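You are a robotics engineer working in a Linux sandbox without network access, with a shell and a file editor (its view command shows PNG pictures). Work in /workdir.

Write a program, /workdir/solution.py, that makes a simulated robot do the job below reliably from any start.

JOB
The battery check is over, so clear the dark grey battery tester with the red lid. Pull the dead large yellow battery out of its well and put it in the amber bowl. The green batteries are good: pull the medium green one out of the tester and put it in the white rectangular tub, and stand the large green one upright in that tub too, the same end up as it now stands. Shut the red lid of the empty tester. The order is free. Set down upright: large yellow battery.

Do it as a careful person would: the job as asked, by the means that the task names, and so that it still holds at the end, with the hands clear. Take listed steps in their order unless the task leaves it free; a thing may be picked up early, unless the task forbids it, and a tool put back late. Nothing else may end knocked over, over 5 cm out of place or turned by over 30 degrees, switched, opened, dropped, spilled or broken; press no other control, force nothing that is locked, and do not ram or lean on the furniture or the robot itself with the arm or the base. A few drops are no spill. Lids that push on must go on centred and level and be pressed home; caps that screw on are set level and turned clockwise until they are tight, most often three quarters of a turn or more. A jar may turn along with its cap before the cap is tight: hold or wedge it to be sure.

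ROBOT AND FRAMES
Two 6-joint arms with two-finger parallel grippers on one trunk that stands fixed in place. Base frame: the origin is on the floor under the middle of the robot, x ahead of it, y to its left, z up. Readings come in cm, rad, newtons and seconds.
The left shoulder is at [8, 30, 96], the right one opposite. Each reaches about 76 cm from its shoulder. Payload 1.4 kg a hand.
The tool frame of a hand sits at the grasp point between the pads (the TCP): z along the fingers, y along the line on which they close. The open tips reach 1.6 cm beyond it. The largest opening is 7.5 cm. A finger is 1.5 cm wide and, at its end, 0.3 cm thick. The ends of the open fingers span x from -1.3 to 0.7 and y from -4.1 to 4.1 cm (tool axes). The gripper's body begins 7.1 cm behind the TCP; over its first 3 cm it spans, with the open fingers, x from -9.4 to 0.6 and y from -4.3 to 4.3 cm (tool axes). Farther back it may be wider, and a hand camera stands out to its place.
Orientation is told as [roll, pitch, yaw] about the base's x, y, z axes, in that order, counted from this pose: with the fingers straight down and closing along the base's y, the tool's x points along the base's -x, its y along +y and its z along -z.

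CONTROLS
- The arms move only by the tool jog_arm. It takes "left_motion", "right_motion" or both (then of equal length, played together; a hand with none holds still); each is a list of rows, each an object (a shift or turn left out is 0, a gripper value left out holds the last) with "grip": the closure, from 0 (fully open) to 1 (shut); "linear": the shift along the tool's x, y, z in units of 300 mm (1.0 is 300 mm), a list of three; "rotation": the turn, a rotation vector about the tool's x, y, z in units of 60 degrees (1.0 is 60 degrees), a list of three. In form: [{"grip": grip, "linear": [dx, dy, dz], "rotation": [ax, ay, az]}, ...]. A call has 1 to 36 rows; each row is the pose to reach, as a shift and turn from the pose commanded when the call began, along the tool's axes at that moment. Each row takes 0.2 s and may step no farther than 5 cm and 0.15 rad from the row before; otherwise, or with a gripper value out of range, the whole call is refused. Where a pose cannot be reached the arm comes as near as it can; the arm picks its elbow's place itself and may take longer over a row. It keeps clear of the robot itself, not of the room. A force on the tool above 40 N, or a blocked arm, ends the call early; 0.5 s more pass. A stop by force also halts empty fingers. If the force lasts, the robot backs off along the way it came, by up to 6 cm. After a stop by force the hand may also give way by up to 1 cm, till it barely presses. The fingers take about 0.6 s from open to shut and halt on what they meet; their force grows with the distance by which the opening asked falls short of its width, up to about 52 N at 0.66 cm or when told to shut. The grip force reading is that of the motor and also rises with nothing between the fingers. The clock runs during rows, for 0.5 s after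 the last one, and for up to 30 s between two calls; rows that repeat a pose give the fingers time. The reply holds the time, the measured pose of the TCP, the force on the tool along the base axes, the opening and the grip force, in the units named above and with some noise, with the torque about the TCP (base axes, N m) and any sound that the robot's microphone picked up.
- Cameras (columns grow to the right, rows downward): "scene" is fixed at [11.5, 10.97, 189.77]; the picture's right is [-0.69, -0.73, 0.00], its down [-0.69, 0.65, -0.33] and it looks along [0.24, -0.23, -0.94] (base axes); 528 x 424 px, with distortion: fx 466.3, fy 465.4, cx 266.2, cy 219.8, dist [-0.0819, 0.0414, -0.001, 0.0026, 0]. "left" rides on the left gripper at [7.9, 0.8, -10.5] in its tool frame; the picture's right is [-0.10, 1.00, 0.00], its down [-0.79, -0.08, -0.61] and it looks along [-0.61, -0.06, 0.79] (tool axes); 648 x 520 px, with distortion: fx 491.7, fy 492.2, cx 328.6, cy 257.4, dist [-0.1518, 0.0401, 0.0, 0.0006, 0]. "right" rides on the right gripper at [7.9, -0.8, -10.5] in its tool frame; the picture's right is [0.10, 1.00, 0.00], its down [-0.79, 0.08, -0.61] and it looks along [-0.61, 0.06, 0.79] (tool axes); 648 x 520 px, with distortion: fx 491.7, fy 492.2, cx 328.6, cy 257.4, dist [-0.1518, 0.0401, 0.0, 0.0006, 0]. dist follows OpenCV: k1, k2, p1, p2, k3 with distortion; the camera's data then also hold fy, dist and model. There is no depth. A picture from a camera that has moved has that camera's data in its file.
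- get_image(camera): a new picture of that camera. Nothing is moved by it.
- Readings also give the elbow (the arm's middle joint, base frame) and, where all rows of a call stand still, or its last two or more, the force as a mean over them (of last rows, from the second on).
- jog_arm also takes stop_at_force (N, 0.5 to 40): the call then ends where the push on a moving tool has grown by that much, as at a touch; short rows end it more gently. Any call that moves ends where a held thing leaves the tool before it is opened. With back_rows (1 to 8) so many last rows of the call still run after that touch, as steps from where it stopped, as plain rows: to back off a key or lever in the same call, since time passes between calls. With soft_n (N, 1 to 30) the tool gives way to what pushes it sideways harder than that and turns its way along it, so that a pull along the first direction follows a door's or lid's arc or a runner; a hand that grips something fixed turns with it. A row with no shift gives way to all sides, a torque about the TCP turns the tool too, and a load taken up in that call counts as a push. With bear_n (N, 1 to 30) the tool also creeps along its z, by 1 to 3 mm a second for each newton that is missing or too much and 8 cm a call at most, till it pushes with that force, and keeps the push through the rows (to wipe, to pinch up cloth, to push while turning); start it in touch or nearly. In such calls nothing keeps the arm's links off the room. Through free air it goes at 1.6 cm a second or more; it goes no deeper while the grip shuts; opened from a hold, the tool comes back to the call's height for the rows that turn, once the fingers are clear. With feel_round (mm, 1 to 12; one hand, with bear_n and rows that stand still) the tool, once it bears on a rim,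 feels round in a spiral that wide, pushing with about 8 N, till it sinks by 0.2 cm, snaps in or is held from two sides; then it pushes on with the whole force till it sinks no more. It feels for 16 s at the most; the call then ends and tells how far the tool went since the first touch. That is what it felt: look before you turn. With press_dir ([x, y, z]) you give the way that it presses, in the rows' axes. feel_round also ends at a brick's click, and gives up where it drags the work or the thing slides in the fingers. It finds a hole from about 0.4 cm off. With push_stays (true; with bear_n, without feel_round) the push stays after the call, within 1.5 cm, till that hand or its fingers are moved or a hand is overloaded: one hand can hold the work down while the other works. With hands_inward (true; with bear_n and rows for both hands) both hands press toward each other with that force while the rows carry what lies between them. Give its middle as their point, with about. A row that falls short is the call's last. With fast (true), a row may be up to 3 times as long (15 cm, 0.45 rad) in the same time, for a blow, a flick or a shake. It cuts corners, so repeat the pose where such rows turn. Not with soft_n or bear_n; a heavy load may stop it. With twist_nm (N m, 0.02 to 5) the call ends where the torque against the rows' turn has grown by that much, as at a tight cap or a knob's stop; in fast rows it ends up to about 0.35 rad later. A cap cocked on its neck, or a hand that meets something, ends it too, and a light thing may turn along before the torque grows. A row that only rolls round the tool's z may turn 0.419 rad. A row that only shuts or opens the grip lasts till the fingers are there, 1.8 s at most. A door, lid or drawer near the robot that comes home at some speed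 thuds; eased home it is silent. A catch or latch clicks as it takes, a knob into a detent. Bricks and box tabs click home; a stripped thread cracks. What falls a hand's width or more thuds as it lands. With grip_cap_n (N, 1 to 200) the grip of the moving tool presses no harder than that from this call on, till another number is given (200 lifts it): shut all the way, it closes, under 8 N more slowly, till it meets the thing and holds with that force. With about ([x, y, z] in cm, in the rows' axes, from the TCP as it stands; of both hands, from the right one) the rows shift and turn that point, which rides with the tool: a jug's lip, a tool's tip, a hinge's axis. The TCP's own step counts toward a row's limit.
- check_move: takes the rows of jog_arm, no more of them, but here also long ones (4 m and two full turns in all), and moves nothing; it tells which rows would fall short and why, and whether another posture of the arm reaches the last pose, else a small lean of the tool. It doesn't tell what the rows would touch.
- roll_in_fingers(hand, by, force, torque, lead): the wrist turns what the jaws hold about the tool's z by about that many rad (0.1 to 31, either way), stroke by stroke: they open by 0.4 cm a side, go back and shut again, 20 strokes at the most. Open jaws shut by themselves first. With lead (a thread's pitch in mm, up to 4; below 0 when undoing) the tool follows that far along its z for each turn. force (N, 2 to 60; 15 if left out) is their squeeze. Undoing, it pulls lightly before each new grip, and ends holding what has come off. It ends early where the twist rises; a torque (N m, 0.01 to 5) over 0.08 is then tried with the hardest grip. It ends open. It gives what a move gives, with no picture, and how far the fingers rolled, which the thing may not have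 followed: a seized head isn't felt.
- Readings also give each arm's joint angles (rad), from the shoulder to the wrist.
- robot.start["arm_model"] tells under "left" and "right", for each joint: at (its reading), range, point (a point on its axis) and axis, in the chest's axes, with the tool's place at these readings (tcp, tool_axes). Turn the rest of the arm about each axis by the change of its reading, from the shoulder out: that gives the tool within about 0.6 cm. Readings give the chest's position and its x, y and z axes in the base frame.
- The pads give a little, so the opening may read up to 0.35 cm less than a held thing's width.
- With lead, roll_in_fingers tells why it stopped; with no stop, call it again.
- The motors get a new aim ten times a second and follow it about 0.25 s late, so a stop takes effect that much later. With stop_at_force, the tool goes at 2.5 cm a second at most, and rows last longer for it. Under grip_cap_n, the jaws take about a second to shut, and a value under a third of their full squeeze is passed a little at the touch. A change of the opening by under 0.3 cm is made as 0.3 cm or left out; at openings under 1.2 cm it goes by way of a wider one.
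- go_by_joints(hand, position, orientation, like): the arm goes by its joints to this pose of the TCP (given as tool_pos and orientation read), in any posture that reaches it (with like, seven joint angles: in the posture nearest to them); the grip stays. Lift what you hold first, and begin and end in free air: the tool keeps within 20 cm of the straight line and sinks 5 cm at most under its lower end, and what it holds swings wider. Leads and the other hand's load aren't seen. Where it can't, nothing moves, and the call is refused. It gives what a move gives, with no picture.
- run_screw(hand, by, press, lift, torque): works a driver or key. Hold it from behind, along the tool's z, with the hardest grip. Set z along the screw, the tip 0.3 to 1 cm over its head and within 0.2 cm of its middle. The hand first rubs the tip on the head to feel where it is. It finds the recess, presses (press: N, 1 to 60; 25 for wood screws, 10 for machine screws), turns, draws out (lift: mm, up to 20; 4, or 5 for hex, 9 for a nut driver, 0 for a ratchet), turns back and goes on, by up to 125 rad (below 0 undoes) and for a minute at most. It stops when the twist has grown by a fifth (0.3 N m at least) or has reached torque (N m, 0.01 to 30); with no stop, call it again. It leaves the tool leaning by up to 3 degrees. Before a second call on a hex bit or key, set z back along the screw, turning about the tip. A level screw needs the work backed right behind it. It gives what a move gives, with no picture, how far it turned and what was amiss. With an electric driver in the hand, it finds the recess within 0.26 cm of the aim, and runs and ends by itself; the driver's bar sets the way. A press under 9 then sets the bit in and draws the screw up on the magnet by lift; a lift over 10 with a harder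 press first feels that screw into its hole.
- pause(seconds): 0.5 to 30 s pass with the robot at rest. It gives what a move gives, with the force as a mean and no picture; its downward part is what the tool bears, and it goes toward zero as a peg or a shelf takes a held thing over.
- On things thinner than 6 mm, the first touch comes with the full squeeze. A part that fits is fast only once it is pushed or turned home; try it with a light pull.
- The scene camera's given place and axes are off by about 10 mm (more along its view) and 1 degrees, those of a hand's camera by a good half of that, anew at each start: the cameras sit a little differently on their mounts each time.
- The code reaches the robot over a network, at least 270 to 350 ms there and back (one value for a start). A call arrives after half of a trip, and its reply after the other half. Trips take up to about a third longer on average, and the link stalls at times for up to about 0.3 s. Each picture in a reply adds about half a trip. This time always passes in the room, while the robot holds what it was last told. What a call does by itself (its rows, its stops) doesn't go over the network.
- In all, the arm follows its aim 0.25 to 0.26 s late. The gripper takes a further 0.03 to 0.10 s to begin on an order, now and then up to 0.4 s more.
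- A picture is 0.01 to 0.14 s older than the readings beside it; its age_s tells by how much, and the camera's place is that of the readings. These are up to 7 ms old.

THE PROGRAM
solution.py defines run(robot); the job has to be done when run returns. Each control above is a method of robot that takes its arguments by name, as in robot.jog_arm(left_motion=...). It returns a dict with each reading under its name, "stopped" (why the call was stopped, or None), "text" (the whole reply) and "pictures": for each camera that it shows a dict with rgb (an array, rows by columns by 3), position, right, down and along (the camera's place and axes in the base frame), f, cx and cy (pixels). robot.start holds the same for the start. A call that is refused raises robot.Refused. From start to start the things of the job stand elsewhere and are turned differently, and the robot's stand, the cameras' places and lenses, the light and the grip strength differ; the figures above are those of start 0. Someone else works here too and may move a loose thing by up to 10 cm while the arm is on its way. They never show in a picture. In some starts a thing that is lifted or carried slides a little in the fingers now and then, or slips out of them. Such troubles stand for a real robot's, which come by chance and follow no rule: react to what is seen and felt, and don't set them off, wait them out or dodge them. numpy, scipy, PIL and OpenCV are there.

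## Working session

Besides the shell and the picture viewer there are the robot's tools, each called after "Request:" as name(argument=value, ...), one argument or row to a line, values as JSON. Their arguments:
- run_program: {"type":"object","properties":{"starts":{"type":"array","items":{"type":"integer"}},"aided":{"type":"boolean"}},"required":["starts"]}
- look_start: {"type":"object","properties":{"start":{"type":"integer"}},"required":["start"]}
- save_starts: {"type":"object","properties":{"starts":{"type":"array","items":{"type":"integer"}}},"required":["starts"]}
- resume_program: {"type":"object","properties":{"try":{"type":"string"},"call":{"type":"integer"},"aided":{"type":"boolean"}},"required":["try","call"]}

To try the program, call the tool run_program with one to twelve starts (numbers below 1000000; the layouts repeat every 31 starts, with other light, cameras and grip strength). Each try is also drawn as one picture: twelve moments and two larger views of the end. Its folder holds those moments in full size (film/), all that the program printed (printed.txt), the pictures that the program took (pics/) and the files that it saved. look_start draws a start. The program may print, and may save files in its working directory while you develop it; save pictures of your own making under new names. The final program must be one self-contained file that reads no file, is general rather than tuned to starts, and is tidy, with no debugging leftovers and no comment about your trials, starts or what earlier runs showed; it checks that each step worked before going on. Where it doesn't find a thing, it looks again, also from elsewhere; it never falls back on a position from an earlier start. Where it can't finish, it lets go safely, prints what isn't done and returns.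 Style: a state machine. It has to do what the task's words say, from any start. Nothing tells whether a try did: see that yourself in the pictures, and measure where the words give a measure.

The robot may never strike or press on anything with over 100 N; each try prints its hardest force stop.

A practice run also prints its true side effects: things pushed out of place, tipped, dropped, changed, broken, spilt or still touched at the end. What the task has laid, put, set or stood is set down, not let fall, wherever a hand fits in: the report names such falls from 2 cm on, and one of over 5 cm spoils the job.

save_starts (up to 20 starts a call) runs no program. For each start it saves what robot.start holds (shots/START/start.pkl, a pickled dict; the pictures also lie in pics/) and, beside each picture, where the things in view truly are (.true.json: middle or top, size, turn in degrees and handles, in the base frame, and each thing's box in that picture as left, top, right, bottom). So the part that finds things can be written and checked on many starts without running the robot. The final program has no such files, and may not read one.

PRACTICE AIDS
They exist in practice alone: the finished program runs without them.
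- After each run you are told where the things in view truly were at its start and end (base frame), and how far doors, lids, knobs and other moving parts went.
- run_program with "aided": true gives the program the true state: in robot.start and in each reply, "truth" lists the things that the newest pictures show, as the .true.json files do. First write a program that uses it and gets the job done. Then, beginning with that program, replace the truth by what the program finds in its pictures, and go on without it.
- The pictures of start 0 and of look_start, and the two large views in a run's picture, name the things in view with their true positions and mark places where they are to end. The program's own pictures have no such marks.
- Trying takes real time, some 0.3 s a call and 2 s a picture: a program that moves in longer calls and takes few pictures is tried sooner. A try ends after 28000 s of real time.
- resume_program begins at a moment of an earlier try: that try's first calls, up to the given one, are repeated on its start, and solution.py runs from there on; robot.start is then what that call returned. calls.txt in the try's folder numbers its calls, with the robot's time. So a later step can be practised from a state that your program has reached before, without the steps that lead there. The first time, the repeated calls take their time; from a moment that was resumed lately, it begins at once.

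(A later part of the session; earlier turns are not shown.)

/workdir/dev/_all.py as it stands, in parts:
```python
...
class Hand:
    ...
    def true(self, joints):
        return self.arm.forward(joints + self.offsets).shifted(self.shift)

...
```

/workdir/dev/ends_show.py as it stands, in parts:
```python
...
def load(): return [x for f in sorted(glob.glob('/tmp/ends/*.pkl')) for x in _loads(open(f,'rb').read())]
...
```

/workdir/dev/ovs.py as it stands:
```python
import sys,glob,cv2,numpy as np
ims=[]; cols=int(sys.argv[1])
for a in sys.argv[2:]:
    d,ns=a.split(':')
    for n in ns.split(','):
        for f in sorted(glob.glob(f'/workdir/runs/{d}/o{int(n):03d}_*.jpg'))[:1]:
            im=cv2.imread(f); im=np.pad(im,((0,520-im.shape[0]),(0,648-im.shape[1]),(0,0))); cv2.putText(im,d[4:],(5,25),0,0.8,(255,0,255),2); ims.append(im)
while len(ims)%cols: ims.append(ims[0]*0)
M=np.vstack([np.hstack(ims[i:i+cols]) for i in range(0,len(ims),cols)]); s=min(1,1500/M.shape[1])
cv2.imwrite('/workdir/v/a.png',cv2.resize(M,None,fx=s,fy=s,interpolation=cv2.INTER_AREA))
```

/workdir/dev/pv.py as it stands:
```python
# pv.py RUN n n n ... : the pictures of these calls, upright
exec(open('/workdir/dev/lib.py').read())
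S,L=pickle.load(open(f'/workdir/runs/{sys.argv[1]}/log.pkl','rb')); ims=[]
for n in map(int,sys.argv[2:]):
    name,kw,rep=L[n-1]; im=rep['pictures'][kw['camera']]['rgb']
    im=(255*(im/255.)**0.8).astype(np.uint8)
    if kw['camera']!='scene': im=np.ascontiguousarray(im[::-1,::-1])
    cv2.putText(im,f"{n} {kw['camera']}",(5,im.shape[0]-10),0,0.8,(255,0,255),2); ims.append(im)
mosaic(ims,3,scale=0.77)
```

```bash
cd /workdir && cat dev/drop.py dev/spy.py dev/jobs.py dev/lg.sh dev/t4.py mk.sh; ls runs | tail -20
```

```text
# ---- practice fixture: stage a fallen battery by opening the fingers on the way
import pickle as _pk
_route=Planner.route; _DROP={}; _RNG=[None]
def _route2(self,cell,hand,held,down):
    way=_route(self,cell,hand,held,down)
    if _RNG[0] is None: _RNG[0]=np.random.default_rng(int(hand.robot.start['pictures']['scene']['rgb'].sum())+SEED)
    g=_RNG[0]
    if _DROP.get(cell.name,0)>=1 or g.random()>(1 if cell.name.startswith('medium') else 0.6): 
        _DROP[cell.name]=1; return way
    _DROP[cell.name]=1
    poses=[hand.goal]
    for p in way: poses+=poses[-1].steps_to(p,1.5,0.08)
    k=int(len(poses)*g.uniform(0.15,1)); lean=g.uniform(5,30)*DEG*heading(g.uniform(0,6.28))
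    last=poses[k].turned(lean,poses[k].p)
    if hand.margin(last)<1: last=poses[k]
    hand.move(*poses[1:k],last)
    note('!! staged drop',cell.name,(hand.pose@held).p)
    hand.grip(6.5); hand.grip(0)
    raise Setback('staged drop')
Planner.route=_route2
SEED=1


# ======== dev harness
import pickle, os, traceback
np.set_printoptions(precision=2, suppress=True, linewidth=200)
_LOG=[]; _N=[0]
def note(*a): print(*a, file=open('log.txt','a'))
class Spy:
    def __init__(s,r): s.r=r; s.start=r.start; s.Refused=r.Refused; s.truth=r.start.get('truth'); s.clock=0; s.seen=set()
    def __getattr__(s,name):
        def call(**kw):
            rep=getattr(s.r,name)(**kw); _LOG.append((name,{k:v for k,v in kw.items() if 'motion' not in k},rep))
            if rep.get('truth'): s.truth=rep['truth']
            if name=='get_image':
                T=[f"{t['name'].split()[0 if t['name'].endswith('y') else -1]}{t['centre']}"+(f"t{t['tilt']}" if t.get('tilt') else '')+(f"a{t['now']}" if 'now' in t else '') for t in rep.get('truth') or [] if 'batter' in t['name'] or 'bowl' in t['name']]
                T=[t for t in T if t not in s.seen]; s.seen|=set(T)
                note(f"[{len(_LOG)}] pic {kw['camera']}",' '.join(sorted(T)))
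            else:
                n='left' if 'left_motion' in kw else 'right'; s.clock=rep['clock']
                extra=[l for l in rep['text'].split('\n') if not l.startswith(('left_','right_','chest','clock')) and 'joints allow' not in l and l.strip()]
                note(f"[{len(_LOG)}] {n[0]} t={rep['clock']:.0f} n={len(kw.get(n+'_motion',[]))} read={np.array(rep[n+'_tool_pos'])} F={np.array(rep[n+'_ft_force'])} w={rep[n+'_width']} gf={rep[n+'_finger_force']}",rep['stopped'] or '',extra or '')
            return rep
        return call
def _overlay(view,items,txt=''):
    im=(255*(view.picture['rgb']/255.)**0.7).astype(np.uint8)
    for model,pose in items:
        for u in trace(view,model,pose)[1]:
            if np.abs(u).max()<3000: cv2.circle(im,tuple((u*16).astype(int)),16,(0,255,255),-1,cv2.LINE_AA,4)
    if isinstance(view,HandView): im=np.ascontiguousarray(im[::-1,::-1])
    cv2.putText(im,txt,(5,im.shape[0]-10),0,0.8,(255,0,255),2)
    _N[0]+=1; cv2.imwrite(f'o{len(_LOG):03d}_{_N[0]:03d}.jpg',im[...,::-1])
_fit=fit; _Q=[0]
def _show(view,model,P,f):
    _overlay(view,[(model,P)],f'{len(_LOG)} f={f:.2f}'); note(f"     fit {P.p} up={P.R[:,2]} f={f:.2f}",f"tool {view.tool.inner(P.p)}" if hasattr(view,'tool') and norm(view.tool.p-P.p)<4 else '')
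def fit(sights,*a,**k):
    P,f=_fit(sights,*a,**k)
    if not _Q[0]: _show(*sights[0],P,f)
    return P,f
_sc=sight_cell
def sight_cell(view,cell,*a,**k):
    _Q[0]=1; P,f=_sc(view,cell,*a,**k); _Q[0]=0; _show(view,cell.model,P,f)
    if hasattr(view,'tool'): _SIGHTS.append(_dumps(dict(n=len(_LOG),camera=view.camera,tool=view.tool,width=view.width,side=view.hand.side,screens=view.screens,cell=cell.name,args=a,pose=P,found=f)))
    return P,f
def _scored(name):
    f=globals()[name]
    def g(view,*a):
        _Q[0]=1; sc,P=f(view,*a); _Q[0]=0; note(f"     {name} {sc:.2f}",P and P.p[:2],P and round(bearing(P.R[:,0])/DEG)); return sc,P
    globals()[name]=g
for _n in ('find_tub','find_bowl','find_tester'): _scored(_n)
def _noted(cls,name,fmt):
    f=getattr(cls,name) if cls else globals()[name]
    def g(*a,**k):
        r=f(*a,**k); note('    ',name,fmt(r,*a)); return r
    setattr(cls,name,g) if cls else globals().__setitem__(name,g)
_noted(None,'lid_angle',lambda r,*a:round(r/DEG)); _noted(None,'end_evidence',lambda r,*a:round(float(r),2))
_noted(Planner,'route',lambda r,*a:[x.p for x in r]); _noted(Scene,'patches',lambda r,*a:[x[:2] for x in r])
_noted(Planner,'plan',lambda r,s,c,h:(c.name,r and (r.hand.side,r.kind,round(float(r.cost),1))))
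import io
_SNAP=[]; _SIGHTS=[]
class _P(pickle.Pickler):
    def persistent_id(s,o):
        if isinstance(o,Spy): return 'ROBOT'
        if isinstance(o,type) and globals().get(o.__name__) is o and o.__name__ not in('Rotation',): return o.__name__
        if isinstance(o,np.ndarray) and o.size>100000 and o.dtype!=np.uint8 and s.lean: return 'BIG'
        if isinstance(o,dict) and 'arm_model' in o and s.lean: return 'BIG'
def _dumps(o,lean=True):
    b=io.BytesIO(); p=_P(b); p.lean=lean; p.dump(o); return b.getvalue()
_OLD=[False]
class _Old(tuple):
    def __new__(c,*a): return tuple.__new__(c,a)
def _loads(b,robot=None):
    u=pickle.Unpickler(io.BytesIO(b)); u.persistent_load=lambda k: robot if k=='ROBOT' else None if k=='BIG' else _Old if k in('Place','Grasp','Spot','Way') and _OLD[0] else globals()[k]
    return u.load()
def _snap(job):
    c=job.scene.counter; job.scene.counter=None; a=job.planner; job.planner=a.tried
    b=_dumps(job); job.scene.counter=c; job.planner=a; return b
def restore(run_dir,call,robot,state=None):
    """the job as it was at the last state boundary at or before that call"""
    n,name,b=[x for x in pickle.load(open(f'/workdir/runs/{run_dir}/snap.pkl','rb')) if x[0]<=call and state in(None,x[1])][-1]
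    _OLD[0]=run_dir<'035'; job=_loads(b,robot); S,L=pickle.load(open(f'/workdir/runs/{run_dir}/log.pkl','rb'))
    job.planner=Planner(job.hands,job.scene); job.__dict__.setdefault('missing',[]); job.scene.bowl.rims=Bowl().rims
    for c in job.cells: c.__dict__.setdefault('times_taken',1); c.core=np.linspace(-UP,UP,5)*(c.length/2-c.radius)
    if _OLD[0]:
        job.grasp=Grasp(0,job.hand,None,'top',5); job.place=None; job.tries.clear(); job.__dict__.setdefault('inspected',[])
        for c in job.cells: c.__dict__.setdefault('sure_of_ends',np.inf if c.pose is not None else 0); c.__dict__.setdefault('set_down',job.scene.home(c).depth(c.pose.p)>0 if c.pose is not None else False)
    for h in job.hands:
        if 'left_tool_pos' in robot.start: h.reply=robot.start
        elif h.reply is None: h.reply=S
        if n!=call or (robot.start.get('stopped') and h is job.hand): h.resync()
    pics=[e[2] for e in L[:n] if e[0]=='get_image' and e[1]['camera']=='scene']
    if pics: job.scene.counter=View(pics[0]['pictures']['scene'])
    return job,name
def _wrap(name):
    f=getattr(Job,name)
    def g(self):
        _SNAP.append((len(_LOG),name,_snap(self)))
        x=''
        if name=='aim':
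            A=self.grasp.axes; x=f"{self.grasp.kind} o{self.grasp.opening:.1f} ru{self.grasp.run_up} push {self.grasp.push} {self.hand.side} t {standing_tilt(self.cell.pose.R[:,2]@A)/DEG:.0f} tilt {np.arccos(-A[2,2])/DEG:.0f} yaw {bearing(A[:,2])/DEG:.0f} slope {np.arcsin(A[2,1])/DEG:.0f} skew {np.arcsin(abs(self.cell.pose.R[:,2]@A[:,1]))/DEG:.0f} at {self.cell.pose.p} up {self.cell.pose.R[:,2]}"
        if name=='lower': x=f"place {self.place.spot.point} axis {self.place.way.axis} c{self.place.cost:.1f} {self.place.spot.is_home} held {self.held.p} {self.held.R[:,2]}"
        note(f"== {name}",self.cell.name if self.cell else '',x)
        try: return f(self)
        except Setback as e: note('!! SETBACK',name,e); raise
        except Exception as e: note('!! CRASH',name,traceback.format_exc()); raise
    g.__name__=name; setattr(Job,name,g)
import inspect,re
_src=open('/workdir/src/70_job.py').read().split('# ---- states',1)[1]
for _n in re.findall(r'    def (\w+)\(self\):',_src):
    if _n!='let_go': _wrap(_n)
_run=run
def run(robot):
    try: _run(Spy(robot))
    finally: _save(robot)
def _save(robot):
    pickle.dump((robot.start,_LOG),open('log.pkl','wb')); pickle.dump(_SNAP,open('snap.pkl','wb')); pickle.dump(_SIGHTS,open('sights.pkl','wb'))
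exec(open('/workdir/dev/lib.py').read())
import io
def job_at(run,call,state=None):
    S,L=pickle.load(open(f'/workdir/runs/{run}/log.pkl','rb')); robot=Fake(S)
    n,name,b=[x for x in pickle.load(open(f'/workdir/runs/{run}/snap.pkl','rb')) if x[0]<=call and state in(None,x[1])][-1]
    u=pickle.Unpickler(io.BytesIO(b)); u.persistent_load=lambda k: robot if k=='ROBOT' else None if k=='BIG' else globals()[k]
    job=u.load(); tried=job.planner; job.planner=Planner(job.hands,job.scene)
    for h in job.hands:
        if h.reply is None: h.reply=S
    pics=[e[2] for e in L[:n] if e[0]=='get_image' and e[1]['camera']=='scene']
    job.scene.counter=View(pics[0]['pictures']['scene'])
    return job,n,L
#!/bin/sh
# lg.sh RUN FROM TO : states, pictures and setbacks between two calls
awk -v a=$2 -v b=$3 '/^\[/{n=substr($1,2)+0} n>=a&&n<=b' /workdir/runs/$1/log.txt | grep -v "find_\|^== \(recover\|survey\|calibrate\|choose\)\|pic scene *$" | if [ -z "$4" ]; then grep -v "^     fit\|^\[[0-9]*\] [lr] t=.*gf=[0-9.]* *$"; else cat; fi | sed 's/np.float64//; s/ battery//g; s/array//g; s/the commanded pose.*//' | cut -c1-210
exec(open('/workdir/dev/jobs.py').read())
job,n,L=job_at('063_start22',42,'rake'); cell=job.cells[2]; P=job.planner
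print(cell.pose.p,cell.pose.R[:,2], job.tester.pose.p)
for h in job.hands:
    G=[P.rate(cell,g) for g in P.fallen_grasps(cell,h)]
    for kind in('side','ends','rake'):
        g=by_cost([g for g in G if g.kind==kind])
        print(h.side,kind,len(g),sum(x.cost<np.inf for x in g),round(h.distance(cell.pose.p),1))
        for x in g[:3]:
            A=x.axes; b,gr=P.approach(cell,x)
            print('    ',round(x.cost,1),f"tilt {np.arccos(-A[2,2])/DEG:.0f} yaw {bearing(A[:,2])/DEG:.0f} slope {np.arcsin(A[2,1])/DEG:.0f} o{x.opening:.1f} margin grip {h.margin(gr):.1f} before {h.margin(b):.1f} look {h.margin(P.outlook(cell,x)):.1f} up3 {h.margin(gr.shifted(3*UP)):.1f}",P.rooms(h,[(gr,x.opening),(b,x.opening)],cell),x.push)
h=job.hands[0]
for tilt in range(30,86,5):
    for z in (1.3,2.5,4):
        d=max([d for d in np.arange(50,80,0.25) if h.margin(Pose(h.arm.base*[1,1,0]+d*heading(-0.4)+(COUNTER+z)*UP,tool_axes(-0.4,tilt*DEG)))>0.4],default=0)
        pose=Pose(h.arm.base*[1,1,0]+d*heading(-0.4)+(COUNTER+z)*UP,tool_axes(-0.4,tilt*DEG))
        sp=hand_spheres(4.2); pts=pose.outer(sp[:,:3]); fa=h.arm.forearm(pose)
        print(f'tilt {tilt} z {z}: d {d} body {(pts[:,2]-sp[:,3]-COUNTER)[sp[:,2]<-4].min():.1f} arm {fa[:,2].min()-3.5-COUNTER:.1f}',end=' | ')
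    print()
#!/bin/sh
# usage: mk.sh [final | extra files...]
cd /workdir
if [ "$1" = final ]; then cat src/[0-9]*.py > solution.py
else cat src/[0-9]*.py "$@" dev/spy.py > solution.py; fi
python3 -m py_compile solution.py && wc -l solution.py
056_start20
056_start21
056_start22
056_start23
056_start24
057_start22
062_start1
062_start13
062_start23
063_start22
064_start22
065_start22
066_start116
066_start128
066_start142
066_start94
066_start95
066_start96
066_start98
066_start99
```

```bash
cd /workdir && dev/lg.sh 066_start94 275 312 all | head -90
```

```text
[275] l t=618 n=1 read=[66.84 14.85 97.01] F=[-11.5   2.6  -3.3] w=3.97 gf=0.0  
== close medium green 
[276] l t=620 n=3 read=[66.83 14.88 97.06] F=[-6.8  1.3 -0.7] w=2.44 gf=54.9  
== lift medium green 
[277] l t=622 n=7 read=[66.66 14.94 99.55] F=[-9.4  1.7 -3.6] w=2.44 gf=54.9  
[278] l t=624 n=1 read=[66.8  15.02 99.67] F=[-9.1  1.3 -2.8] w=2.44 gf=55.1  
[279] l t=625 n=1 read=[66.88 14.88 99.82] F=[-0.2 -0.7  0.1] w=2.44 gf=55.0  
[280] pic left medium[66.8, 14.5, 98.9] tester[65.8, 15.2, 95.0]
     fit [62.27 14.87 98.77] up=[-0.06  0.    1.  ] f=0.78 tool [0.68 0.01 0.71]
== carry medium green 
[282] l t=630 n=9 read=[ 62.77   6.31 100.58] F=[ 8.2 -3.2  0.8] w=2.44 gf=54.8  
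!! staged drop medium green [58.27  6.1  99.75]
[283] l t=631 n=3 read=[ 62.86   6.26 100.68] F=[ 6.  -2.3  0.9] w=6.44 gf=0.1  
[284] l t=633 n=3 read=[ 62.93   6.22 100.82] F=[ 2.3 -0.2 -1.5] w=0.0 gf=41.4  
!! SETBACK carry staged drop
[285] l t=634 n=3 read=[ 62.93   6.22 100.84] F=[ 1.9 -0.8 -1. ] w=0.0 gf=40.8  
[286] l t=636 n=3 read=[ 62.93   6.22 100.86] F=[ 2.5 -0.3 -0.3] w=3.89 gf=0.0  
[287] l t=638 n=4 read=[ 60.13   7.54 106.39] F=[-2.1  0.9 -3.1] w=7.51 gf=0.2  
[288] l t=643 n=20 read=[ 31.02  43.33 109.23] F=[2.9 0.6 2.5] w=7.51 gf=0.1  
[289] pic scene medium[66.8, 4.6, 92.7]t90
== search medium green 
     patches [([62.14,  4.23])]
[291] l t=650 n=17 read=[ 50.45  11.17 107.21] F=[-4.4  1.9 -1.5] w=7.51 gf=0.1  
[292] pic left 
     fit [59.71  5.05 94.4 ] up=[-0. -0. -1.] f=0.22 
     fit [61.73  4.21 94.25] up=[0.   0.01 1.  ] f=0.22 
     fit [61.16  2.61 93.3 ] up=[-0.59 -0.8   0.12] f=0.00 
     fit [63.1   4.86 92.46] up=[ 0.61 -0.79 -0.11] f=0.23 
     fit [62.5   3.87 92.73] up=[ 0.93 -0.36 -0.03] f=0.30 
     fit [61.75  4.22 92.47] up=[-0.92  0.39 -0.  ] f=0.45 
     fit [62.46  3.83 94.62] up=[-0.48  0.17  0.86] f=0.18 
     fit [61.26  4.4  94.44] up=[-0.75  0.29 -0.59] f=0.32 
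     fit [62.32  5.47 95.04] up=[-0.27  0.37  0.89] f=0.26 
     fit [60.19  4.86 93.65] up=[ 0.63 -0.29  0.72] f=0.00 
     fit [64.53  3.45 93.36] up=[-0.01 -0.01 -1.  ] f=0.26 
     fit [64.44  3.46 92.95] up=[0.01 0.02 1.  ] f=0.28 
     fit [63.78  3.16 92.49] up=[ 0.76  0.64 -0.11] f=0.33 
     fit [64.01  3.63 92.1 ] up=[ 0.94 -0.34  0.07] f=0.63 
     fit [64.03  3.62 92.08] up=[ 0.94 -0.34  0.07] f=0.63 
     fit [63.07  3.97 91.98] up=[-0.94  0.34 -0.08] f=0.76 
     fit [61.16  4.94 93.68] up=[ 0.91 -0.32  0.27] f=0.51 
     fit [61.11  4.97 93.71] up=[ 0.9  -0.32  0.28] f=0.53 
     fit [64.48  4.13 94.05] up=[-0.32  0.41  0.85] f=0.28 
     fit [64.72  3.66 93.85] up=[-0.38  0.29  0.88] f=0.25 
     end_evidence -0.21
     plan ('medium green', ('left', 'side', 12.8))
== aim medium green side o4.6 ru0 push None left t 142 tilt 55 yaw -24 slope 10 skew 12 at [63.16  4.04 92.68] up [ 0.94 -0.34  0.08]
[293] l t=656 n=5 read=[ 56.01   9.98 106.75] F=[ 3.8 -3.1  2.6] w=7.51 gf=0.0  
[294] l t=658 n=5 read=[ 59.28   8.36 100.21] F=[-3.2  1.5 -1.1] w=7.51 gf=0.0  
[295] pic left 
     fit [62.91  4.24 92.51] up=[ 0.94 -0.35  0.04] f=0.57 
     end_evidence 0.61
[296] l t=660 n=4 read=[64.36  5.47 97.44] F=[ 3.3 -0.1  2.8] w=4.61 gf=0.1  
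== reach medium green 
[297] l t=662 n=3 read=[65.32  4.98 96.12] F=[-8.9  4.2 -0.5] w=4.61 gf=0.1  
[298] l t=663 n=1 read=[65.09  5.08 95.9 ] F=[-3.6  1.8  0.8] w=4.61 gf=0.1  
[299] l t=664 n=1 read=[65.05  5.29 95.67] F=[-2.5  0.5 -1. ] w=4.61 gf=0.0  
[300] pic left medium[73.3, 2.4, 92.7]t90
     fit [68.55  2.74 92.86] up=[ 0.96 -0.28  0.02] f=0.43 
     end_evidence 0.16
!! SETBACK reach the medium green has moved
[301] l t=666 n=3 read=[65.03  5.24 95.66] F=[-3.9  0.3 -0.4] w=4.61 gf=0.0  
[302] l t=668 n=7 read=[ 63.73   5.89 100.66] F=[-6.5  3.4 -4.1] w=4.61 gf=0.1  
[303] l t=670 n=4 read=[ 61.01   7.17 106.34] F=[ 0.6  0.2 -2.5] w=7.51 gf=0.0  
[304] l t=675 n=21 read=[ 30.99  43.4  108.96] F=[2.4 0.8 2.5] w=7.51 gf=0.0  
     plan ('medium green', None)
!! SETBACK choose no hand can take the medium green
     plan ('medium green', None)
!! SETBACK choose no hand can take the medium green
     plan ('medium green', None)
!! SETBACK choose no hand can take the medium green
     plan ('medium green', None)
!! SETBACK choose no hand can take the medium green
     plan ('medium green', None)
!! SETBACK choose no hand can take the medium green
== check_lid  
[311] l t=694 n=16 read=[ 54.04  17.6  107.19] F=[ 6.3 -1.1  3.7] w=7.51 gf=0.0  
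[312] pic left 
     fit [65.83 15.08 91.16] up=[-0.02 -0.    1.  ] f=0.94 
     lid_angle 100
== pull_lid  
```

```bash
cd /workdir && dev/lg.sh 066_start128 110 175 | head -120
```

```text
[111] pic left large[66.8, 18.4, 98.0]t1 lid[70.1, 15.2, 101.3]a100.0 medium[66.7, 14.3, 96.2] tester[65.9, 15.0, 95.0]
== carry large yellow 
!! staged drop large yellow [ 64.49  22.31 100.07]
!! SETBACK carry staged drop
[120] pic scene bowl[65.9, 33.2, 93.6] large[61.0, 22.4, 94.7]t132 lid[70.1, 15.1, 101.3]a100.0 medium[66.7, 14.2, 96.2]
== search large yellow 
     patches [([61.56, 24.43])]
[123] pic left tester[65.9, 14.9, 95.0]
     end_evidence -0.28
== examine large yellow 
[125] pic left 
     end_evidence 0.63
     plan ('large yellow', ('left', 'side', 10.5))
== aim large yellow side o5.6 ru0 push None left t -112 tilt 67 yaw 37 slope 59 skew 17 at [61.23 22.72 95.13] up [-0.35  0.64 -0.69]
[128] pic left 
     end_evidence 0.62
== reach large yellow 
[135] pic left 
     end_evidence 0.43
== close large yellow 
!! SETBACK close the fingers did not close on the large yellow alone
[142] pic scene large[62.6, 24.2, 93.1]t90 lid[70.3, 15.0, 101.3]a100.0 medium[66.8, 14.2, 96.2]
     plan ('large yellow', ('left', 'ends', 11.0))
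== aim large yellow ends o7.5 ru0 push None left t -122 tilt 61 yaw 4 slope -36 skew 82 at [60.55 22.89 94.49] up [-0.35  0.63 -0.69]
[145] pic left tester[66.0, 14.9, 95.0]
     end_evidence 0.12
!! SETBACK aim the large yellow is not where it was
== search large yellow 
     patches [([63.9 , 24.38])]
[151] pic left 
     end_evidence 0.75
     plan ('large yellow', ('left', 'side', 24.2))
== aim large yellow side o5.4 ru0 push None left t -44 tilt 48 yaw -32 slope 4 skew 13 at [63.51 24.92 93.16] up [-0.92  0.38 -0.05]
[154] pic left 
     end_evidence 0.47
!! SETBACK aim the large yellow is not where it was
== search large yellow 
     patches [([63.92, 24.37])]
[160] pic left 
[162] pic left 
[164] pic left 
[167] pic right 
     end_evidence 0.72
     plan ('large yellow', None)
!! SETBACK choose no hand can take the large yellow
     plan ('large yellow', None)
!! SETBACK choose no hand can take the large yellow
     plan ('large yellow', None)
!! SETBACK choose no hand can take the large yellow
     plan ('large yellow', None)
!! SETBACK choose no hand can take the large yellow
     plan ('large yellow', None)
!! SETBACK choose no hand can take the large yellow
     plan ('medium green', ('left', 'top', 6.3))
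== aim medium green top o3.9 ru0 push None left t 55 tilt 55 yaw -14 slope 0 skew 0 at [67.77 14.79 96.2 ] up [0. 0. 1.]
```

```bash
cd /workdir && ls runs/066_start94 | grep -v '^o[0-9]' ; cat runs/066_start94/printed.txt | tail -20; python3 dev/pv.py 066_start94 292 295 300; sed -n 290,304p runs/066_start94/calls.txt | cut -c1-200
```

```text
calls.txt
film
film.png
log.pkl
log.txt
pics
printed.txt
sights.pkl
snap.pkl
solution.py
carry: staged drop
search: the large green battery was not found
search: the large green battery was not found
search: the large green battery was not found
search: the large green battery was not found
search: the large green battery was not found
carry: staged drop
carry: staged drop
reach: the medium green battery has moved
choose: no hand can take the medium green battery
choose: no hand can take the medium green battery
choose: no hand can take the medium green battery
choose: no hand can take the medium green battery
choose: no hand can take the medium green battery
Not done: the large green battery is not set down upright in the tub; the medium green battery is not set down in the tub
290 645.5 s get_image
291 650.0 s jog_arm
292 650.4 s get_image
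293 656.0 s jog_arm
294 657.9 s jog_arm
295 658.3 s get_image
296 660.4 s jog_arm
297 661.9 s jog_arm
298 663.0 s jog_arm
299 664.0 s jog_arm
300 664.5 s get_image
301 666.3 s jog_arm
302 668.5 s jog_arm
303 670.2 s jog_arm
304 675.3 s jog_arm
```

View /workdir/v/a.png

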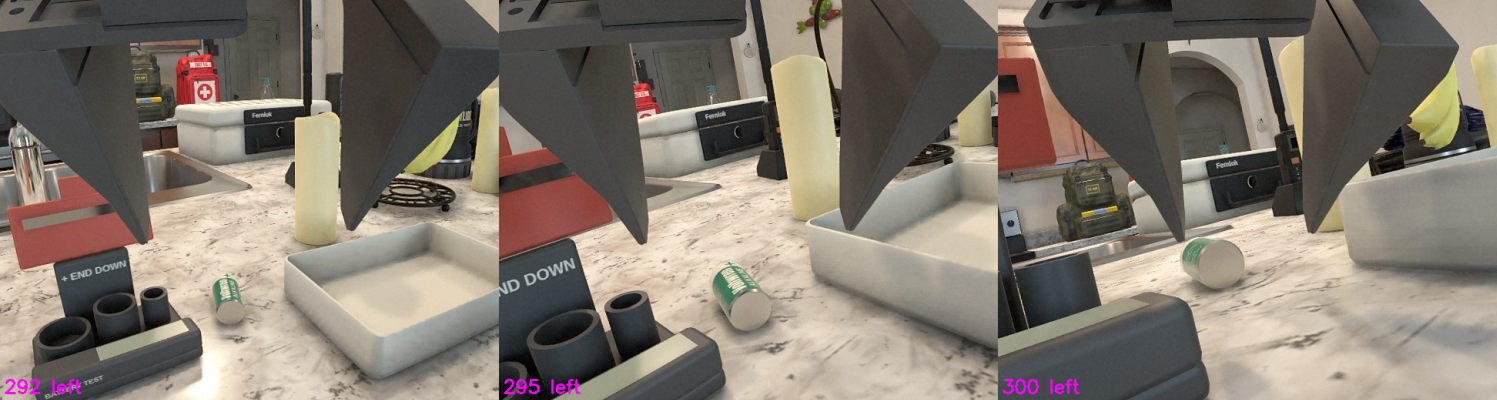

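```bash
cd /workdir && python3 dev/ovs.py 3 066_start128:135,145,151,154,160,167; dev/lg.sh 066_start128 150 168 all | grep -v "l t=\|r t=" | awk '/fit/{if ($NF>"f=0.39") print; next} {print}' | head -60
```

```text
[151] pic left 
     fit [64.84 24.55 93.15] up=[ 0.86 -0.51  0.01] f=0.48 
     fit [63.97 25.26 93.03] up=[-0.76  0.65  0.02] f=0.46 
     fit [64.   24.31 93.59] up=[ 0.93 -0.38  0.02] f=0.62 
     fit [63.54 24.93 93.14] up=[-0.92  0.38 -0.05] f=0.74 
     fit [62.69 23.67 94.12] up=[-0.68 -0.44  0.59] f=0.44 
     end_evidence 0.75
     plan ('large yellow', ('left', 'side', 24.2))
== aim large yellow side o5.4 ru0 push None left t -44 tilt 48 yaw -32 slope 4 skew 13 at [63.51 24.92 93.16] up [-0.92  0.38 -0.05]
[154] pic left 
     end_evidence 0.47
!! SETBACK aim the large yellow is not where it was
== search large yellow 
     patches [([63.92, 24.37])]
[160] pic left 
     fit [63.58 24.99 92.87] up=[-0.92  0.39 -0.03] f=0.53 
     fit [62.61 24.59 93.18] up=[-0.81  0.58  0.05] f=0.42 
[162] pic left 
     fit [62.75 24.9  93.06] up=[-0.82  0.57  0.07] f=0.44 
[164] pic left 
     fit [64.44 24.08 93.06] up=[ 0.72 -0.7   0.  ] f=0.51 
     fit [64.21 23.06 92.82] up=[-0.94 -0.35  0.06] f=0.45 
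     fit [63.1  23.3  94.52] up=[-0.41 -0.69 -0.6 ] f=0.43 
     fit [64.26 22.99 94.78] up=[-0.03 -0.57  0.82] f=0.40 
[167] pic right 
     fit [62.69 24.62 93.24] up=[-0.92  0.38 -0.03] f=0.84 
     fit [63.6  23.95 93.38] up=[ 0.93 -0.37  0.02] f=0.69 
     fit [63.53 23.9  93.41] up=[ 0.93 -0.36  0.01] f=0.69 
     fit [62.68 24.62 93.25] up=[-0.92  0.38 -0.03] f=0.84 
     fit [61.48 23.4  94.08] up=[-0.88  0.34 -0.34] f=0.49 
     fit [63.38 22.82 94.51] up=[ 0.58 -0.68  0.45] f=0.48 
     fit [62.6  23.05 94.28] up=[ 0.89 -0.27  0.37] f=0.42 
     fit [62.56 23.32 94.17] up=[-0.5   0.64 -0.58] f=0.46 
     end_evidence 0.72
     plan ('large yellow', None)
!! SETBACK choose no hand can take the large yellow
```

View /workdir/v/a.png

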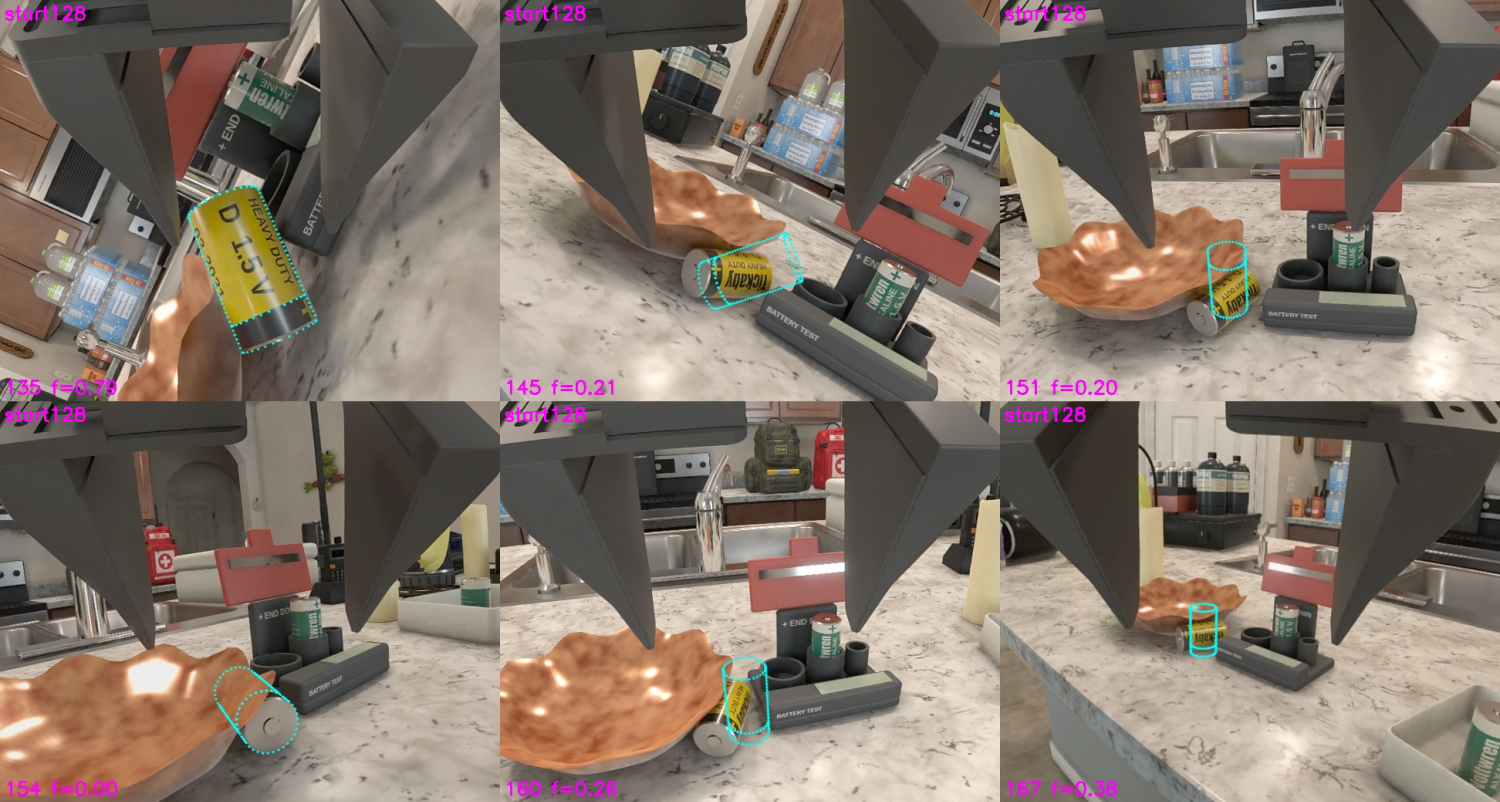

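```bash
cd /workdir && cat dev/lib.py | head -60; python3 - <<'E'
import json,glob
f=sorted(glob.glob('/workdir/shots/128/pics/*scene.true.json')+glob.glob('/workdir/shots/128/*scene*.true.json'))
print(f)
for t in json.load(open(f[0])) if isinstance(json.load(open(f[0])),list) else json.load(open(f[0])).get('things',[]):
    print(t)
E
```

```text
import glob,pickle,sys,os,json,time
src=''.join(open(f).read() for f in sorted(glob.glob('/workdir/src/[0-8]*.py')))
exec(compile(src,'/workdir/dev/_all.py','exec')); open('/workdir/dev/_all.py','w').write(src)
np.set_printoptions(precision=2,suppress=True,linewidth=200)
class Fake:
    class Refused(Exception): pass
    def __init__(s,st): s.start=pickle.load(open(f'/workdir/shots/{st%31}/start.pkl','rb')) if isinstance(st,int) else st
def mosaic(ims,cols,out='/workdir/v/a.png',scale=1):
    ims=list(ims); h=max(i.shape[0] for i in ims); w=max(i.shape[1] for i in ims)
    ims=[np.pad(i,((0,h-i.shape[0]),(0,w-i.shape[1]),(0,0))) for i in ims]
    while len(ims)%cols: ims.append(ims[0]*0)
    M=np.vstack([np.hstack(ims[i:i+cols]) for i in range(0,len(ims),cols)])
    if scale!=1: M=cv2.resize(M,None,fx=scale,fy=scale,interpolation=cv2.INTER_AREA if scale<1 else cv2.INTER_CUBIC)
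    cv2.imwrite(out,M[...,::-1])
def overlay(view,items,txt='',gamma=0.7):
    im=(255*(view.picture['rgb']/255.)**gamma).astype(np.uint8)
    for model,pose in items:
        for u in trace(view,model,pose)[1]:
            if np.abs(u).max()<3000: cv2.circle(im,tuple((u*16).astype(int)),16,(0,255,255),-1,cv2.LINE_AA,4)
    if isinstance(view,HandView): im=np.ascontiguousarray(im[::-1,::-1])
    cv2.putText(im,txt,(5,im.shape[0]-10),0,0.7,(255,0,255),2)
    return im
def load_pic(path):
    d=json.load(open(path+'.json')); d['rgb']=cv2.imread(path+'.png')[...,::-1].copy(); return d
['/workdir/shots/128/pics/000_scene.true.json']
{'name': 'large battery', 'centre': [67.0, 18.4, 95.6], 'size': [3.3, 3.2, 6.1], 'yaw': -90.0, 'tilt': 0, 'foot_top_z': [92.6, 98.7], 'box': [337, 155, 355, 176]}
{'name': 'amber bowl', 'centre': [65.9, 33.1, 93.6], 'size': [20.0, 19.0, 4.5], 'yaw': -92.0, 'tilt': 0, 'foot_top_z': [91.4, 95.9], 'box': [299, 69, 388, 148]}
{'name': 'medium battery', 'centre': [67.0, 14.2, 96.2], 'size': [2.6, 2.5, 5.0], 'yaw': -90.0, 'tilt': 0, 'foot_top_z': [93.7, 98.7], 'box': [339, 174, 353, 191]}
{'name': 'battery tub', 'centre': [60.2, -13.8, 93.4], 'size': [20.0, 14.0, 4.0], 'yaw': 73.0, 'tilt': 0, 'foot_top_z': [91.4, 95.4], 'box': [258, 255, 353, 369]}
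{'name': 'large battery', 'centre': [55.6, 10.9, 94.4], 'size': [3.3, 3.2, 6.1], 'yaw': 31.0, 'tilt': 0, 'foot_top_z': [91.4, 97.5], 'box': [283, 185, 300, 208]}
{'name': 'battery tester lid', 'centre': [70.4, 15.0, 101.3], 'handles': [[71.1, 15.0, 104.6]], 'moves': 'turns', 'axis': [0.0, 1.0, 0.0], 'pivot': [70.0, 15.0, 99.1], 'now': 100.0, 'shut_open': [0.0, 100.0], 'box': [359, 145, 374, 201]}
{'name': 'battery tester', 'centre': [66.2, 15.0, 95.0], 'size': [12.0, 8.4, 7.2], 'yaw': -90.0, 'tilt': 0, 'foot_top_z': [91.4, 98.6], 'box': [319, 159, 360, 214]}
{'name': 'led candle', 'centre': [75.6, -12.7, 99.3], 'size': [5.4, 5.4, 15.8], 'yaw': 60.0, 'tilt': 0, 'foot_top_z': [91.4, 107.2], 'box': [365, 290, 410, 326]}
{'name': 'led candle', 'centre': [74.1, 52.4, 99.4], 'size': [5.4, 5.4, 16.1], 'yaw': 10.0, 'tilt': 0, 'foot_top_z': [91.4, 107.5], 'box': [364, -3, 403, 61]}
{'name': 'bunch of bananas', 'centre': [77.8, -37.6, 107.7], 'size': [23.9, 9.2, 22.8], 'yaw': -90.0, 'tilt': 0, 'foot_top_z': [96.3, 119.1], 'box': [373, 376, 442, 443]}
{'name': 'banana stand', 'centre': [80.2, -35.8, 106.5], 'size': [17.0, 18.3, 30.2], 'yaw': -90.0, 'tilt': 0, 'foot_top_z': [91.4, 121.6], 'box': [352, 386, 490, 443]}
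```

```bash
cd /workdir && dev/lg.sh 066_start98 0 900 | grep -v "^\[[0-9]*\] pic \(left\|right\) *$" | head -150
```

```text
[7] pic scene bowl[54.7, 30.0, 93.6] large[50.0, 3.9, 94.4] large[67.0, 8.4, 95.6] lid[70.4, 5.0, 101.3]a100.0 medium[67.0, 4.2, 96.2] tub[57.2, -17.0, 93.4]
[9] pic left tester[66.2, 5.0, 95.0]
== search large green 
     patches []
     end_evidence 0.77
     plan ('large green', ('right', 'top', 0.9))
== aim large green top o5.8 ru0 push None right t 45 tilt 45 yaw 39 slope 0 skew 0 at [49.13  4.79 94.14] up [0. 0. 1.]
     end_evidence 0.25
== reach large green 
     end_evidence 0.29
== close large green 
== lift large green 
[37] pic right large[49.7, 3.9, 97.0]t1
== carry large green 
!! staged drop large green [ 54.36  -7.17 100.05]
!! SETBACK carry staged drop
[46] pic scene large[52.6, -11.2, 93.5]t90 tub[56.9, -17.3, 93.4]
== search large green 
     patches [([52.77, -9.28])]
     end_evidence 1.02
     plan ('large green', ('right', 'ends', 12.5))
== aim large green ends o7.5 ru0 push None right t -18 tilt 15 yaw 23 slope 13 skew 78 at [ 51.52 -10.48  93.5 ] up [-0.65 -0.75 -0.04]
     end_evidence 0.72
== reach large green 
     end_evidence 1.09
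     end_evidence 1.09
== close large green 
== lift large green 
[67] pic right large[52.3, -11.2, 96.1]t96
== carry large green 
     route [([ 51.09, -11.13, 101.2 ]), ([ 50.95, -22.07, 100.95]), ([ 50.81, -33.02, 100.46]), ([ 50.81, -33.02, 100.46])]
[70] pic right large[52.6, -33.1, 98.9]t90
== lower large green place [ 51.45 -33.05  91.4 ] axis [-0.24 -0.97 -0.03] c12.1 False held [ 0.15 -0.05  1.45] [-0.05 -1.   -0.09]
== release large green 
== verify large green 
[82] pic right large[54.1, -33.4, 93.1]t90
     end_evidence 0.17
     plan ('large green', ('right', 'neck', 1.6))
== aim large green neck o4.9 ru0 push None right t 48 tilt 44 yaw 64 slope 8 skew 2 at [ 53.02 -33.08  93.11] up [-0.26 -0.97 -0.01]
     end_evidence 0.76
== reach large green 
     end_evidence 0.88
     end_evidence 0.9
== close large green 
== lift large green 
[108] pic right large[54.5, -33.0, 95.1]t90
== carry large green 
     route [([ 51.63, -35.62, 100.38]), ([ 54.86, -27.12, 103.37]), ([ 58.1 , -18.62, 103.37]), ([ 58.1 , -18.62, 103.37])]
[113] pic right large[60.5, -18.5, 100.4]t1
== lower large green place [ 59.38 -18.78  91.8 ] axis [0. 0. 1.] c0.8 True held [1.14 0.04 2.81] [-0.75 -0.03 -0.67]
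== release large green 
== verify large green 
[125] pic right large[60.7, -18.8, 94.8]
     end_evidence 0.66
     plan ('large yellow', ('left', 'top', 0.8))
     plan ('medium green', ('left', 'top', 4.0))
== aim large yellow top o4.0 ru0 push None left t 60 tilt 60 yaw -9 slope 0 skew 0 at [66.49  9.39 95.65] up [0. 0. 1.]
== reach large yellow 
== close large yellow 
== lift large yellow 
[141] pic left large[67.0, 8.5, 97.7]t1 lid[70.2, 5.2, 101.3]a100.0 medium[66.8, 4.3, 96.2] tester[65.9, 5.1, 95.0]
== carry large yellow 
     route [([ 61.66,  10.94, 104.64]), ([ 57.72,  20.72, 104.62]), ([ 53.78,  30.49, 104.61]), ([ 53.78,  30.49, 102.11])]
[145] pic left large[55.3, 28.8, 100.2]t1
== lower large yellow place [54.25 30.5  92.1 ] axis [0. 0. 1.] c0.0 True held [1.01 0.04 1.17] [-0.86 -0.01 -0.5 ]
== release large yellow 
== verify large yellow 
[158] pic left large[55.9, 28.6, 95.0]
     end_evidence 0.88
     plan ('medium green', ('left', 'top', 2.0))
== aim medium green top o3.9 ru0 push None left t 55 tilt 55 yaw -22 slope 0 skew 0 at [65.97  6.08 96.34] up [0. 0. 1.]
== reach medium green 
== close medium green 
== lift medium green 
[174] pic left lid[70.1, 5.1, 101.3]a100.0 medium[66.4, 4.3, 98.6]t1 tester[65.8, 5.0, 95.0]
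== carry medium green 
!! staged drop medium green [62.46  2.86 99.27]
!! SETBACK carry staged drop
[183] pic scene medium[65.1, 2.1, 96.3]t32
== search medium green 
     patches [([63.86,  3.41])]
[186] pic left tester[65.9, 5.0, 95.0]
     end_evidence 0.55
     plan ('medium green', ('right', 'side', 3.8))
== aim medium green side o4.7 ru0 push None right t 96 tilt 65 yaw 19 slope -4 skew 14 at [64.21  3.32 96.49] up [0.52 0.01 0.85]
     end_evidence 0.7
     plan ('medium green', ('right', 'side', 2.9))
== aim medium green side o4.2 ru0 push None right t 97 tilt 65 yaw 18 slope 7 skew 0 at [64.08  2.22 96.62] up [0.54 0.03 0.84]
     end_evidence 0.69
== reach medium green 
     end_evidence 0.81
== close medium green 
== lift medium green 
[209] pic right lid[70.1, 5.3, 101.3]a100.0 medium[65.1, 2.1, 98.6]t32
== carry medium green 
     route [([ 63.21,   1.72, 100.88]), ([ 58.27,  -5.83, 100.84]), ([ 53.34, -13.39, 100.37]), ([ 53.34, -13.39, 100.37])]
[211] r t=384 n=14 read=[ 61.08  -3.77 101.9 ] F=[ 0.3  0.8 -0.9] w=0.0 gf=40.6 stopped in row 6 (right hand): the held thing left the tool; 
!! SETBACK carry the right arm stopped: stopped in row 6 (right hand): the held thing left the tool; 
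[216] pic scene medium[65.8, -1.8, 93.9]t125
== search medium green 
     patches [([65.55, -0.14])]
[219] pic right tester[65.9, 5.2, 95.0]
     end_evidence 0.89
     end_evidence -0.3
     plan ('medium green', ('right', 'side', 4.7))
== aim medium green side o4.9 ru0 push None right t -116 tilt 45 yaw 26 slope -45 skew 18 at [65.28 -1.22 93.53] up [ 0.38 -0.73 -0.58]
     end_evidence 0.58
== reach medium green 
     end_evidence 0.55
!! SETBACK reach something is in the way of the fingers
[237] pic scene lid[70.6, 6.0, 101.3]a100.0 medium[66.2, -2.6, 93.3]t104
     plan ('medium green', ('right', 'side', 3.7))
== aim medium green side o4.2 ru0 push None right t -115 tilt 55 yaw 26 slope -45 skew 2 at [64.77 -1.49 94.06] up [ 0.44 -0.68 -0.59]
[240] pic right tester[66.4, 5.8, 95.0]
     end_evidence 0.6
     plan ('medium green', ('right', 'rake', 8.0))
== aim medium green rake o0.0 ru1.0 push [-0.89 -0.45  0.  ] right t -105 tilt 55 yaw 25 slope -24 skew 47 at [65.1  -2.36 93.51] up [ 0.43 -0.86 -0.27]
     end_evidence 0.49
== rake medium green 
[253] pic scene medium[62.0, -5.3, 92.7]t90
== search medium green 
     patches [([61.33, -3.6 ])]
     end_evidence 0.71
     end_evidence 0.24
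     plan ('medium green', ('right', 'ends', 10.9))
== aim medium green ends o7.5 ru0 push None right t -50 tilt 46 yaw 39 slope -2 skew 78 at [61.08 -4.64 92.72] up [ 0.47 -0.88  0.01]
     end_evidence 0.38
== reach medium green 
     end_evidence 0.0
!! SETBACK reach the medium green has moved
== search medium green 
     patches [([61.33, -3.6 ])]
     end_evidence 0.89
     end_evidence -0.21
     plan ('medium green', ('left', 'side', 9.4))
== aim medium green side o4.1 ru0 push None left t 142 tilt 53 yaw -58 slope 6 skew 0 at [60.91 -4.78 92.62] up [ 0.46 -0.89  0.01]
     end_evidence 0.02
== reach medium green 
     end_evidence -0.01
!! SETBACK reach the medium green has moved
== search medium green 
     patches [([61.33, -3.6 ])]
     end_evidence 0.41
     end_evidence 0.21
     plan ('medium green', ('right', 'ends', 10.3))
== aim medium green ends o7.5 ru0 push None right t -64 tilt 46 yaw 39 slope -2 skew 78 at [61.14 -4.3  92.74] up [ 0.49 -0.87 -0.04]
     end_evidence 0.35
== reach medium green 
     end_evidence 0.0
!! SETBACK reach the medium green has moved
```

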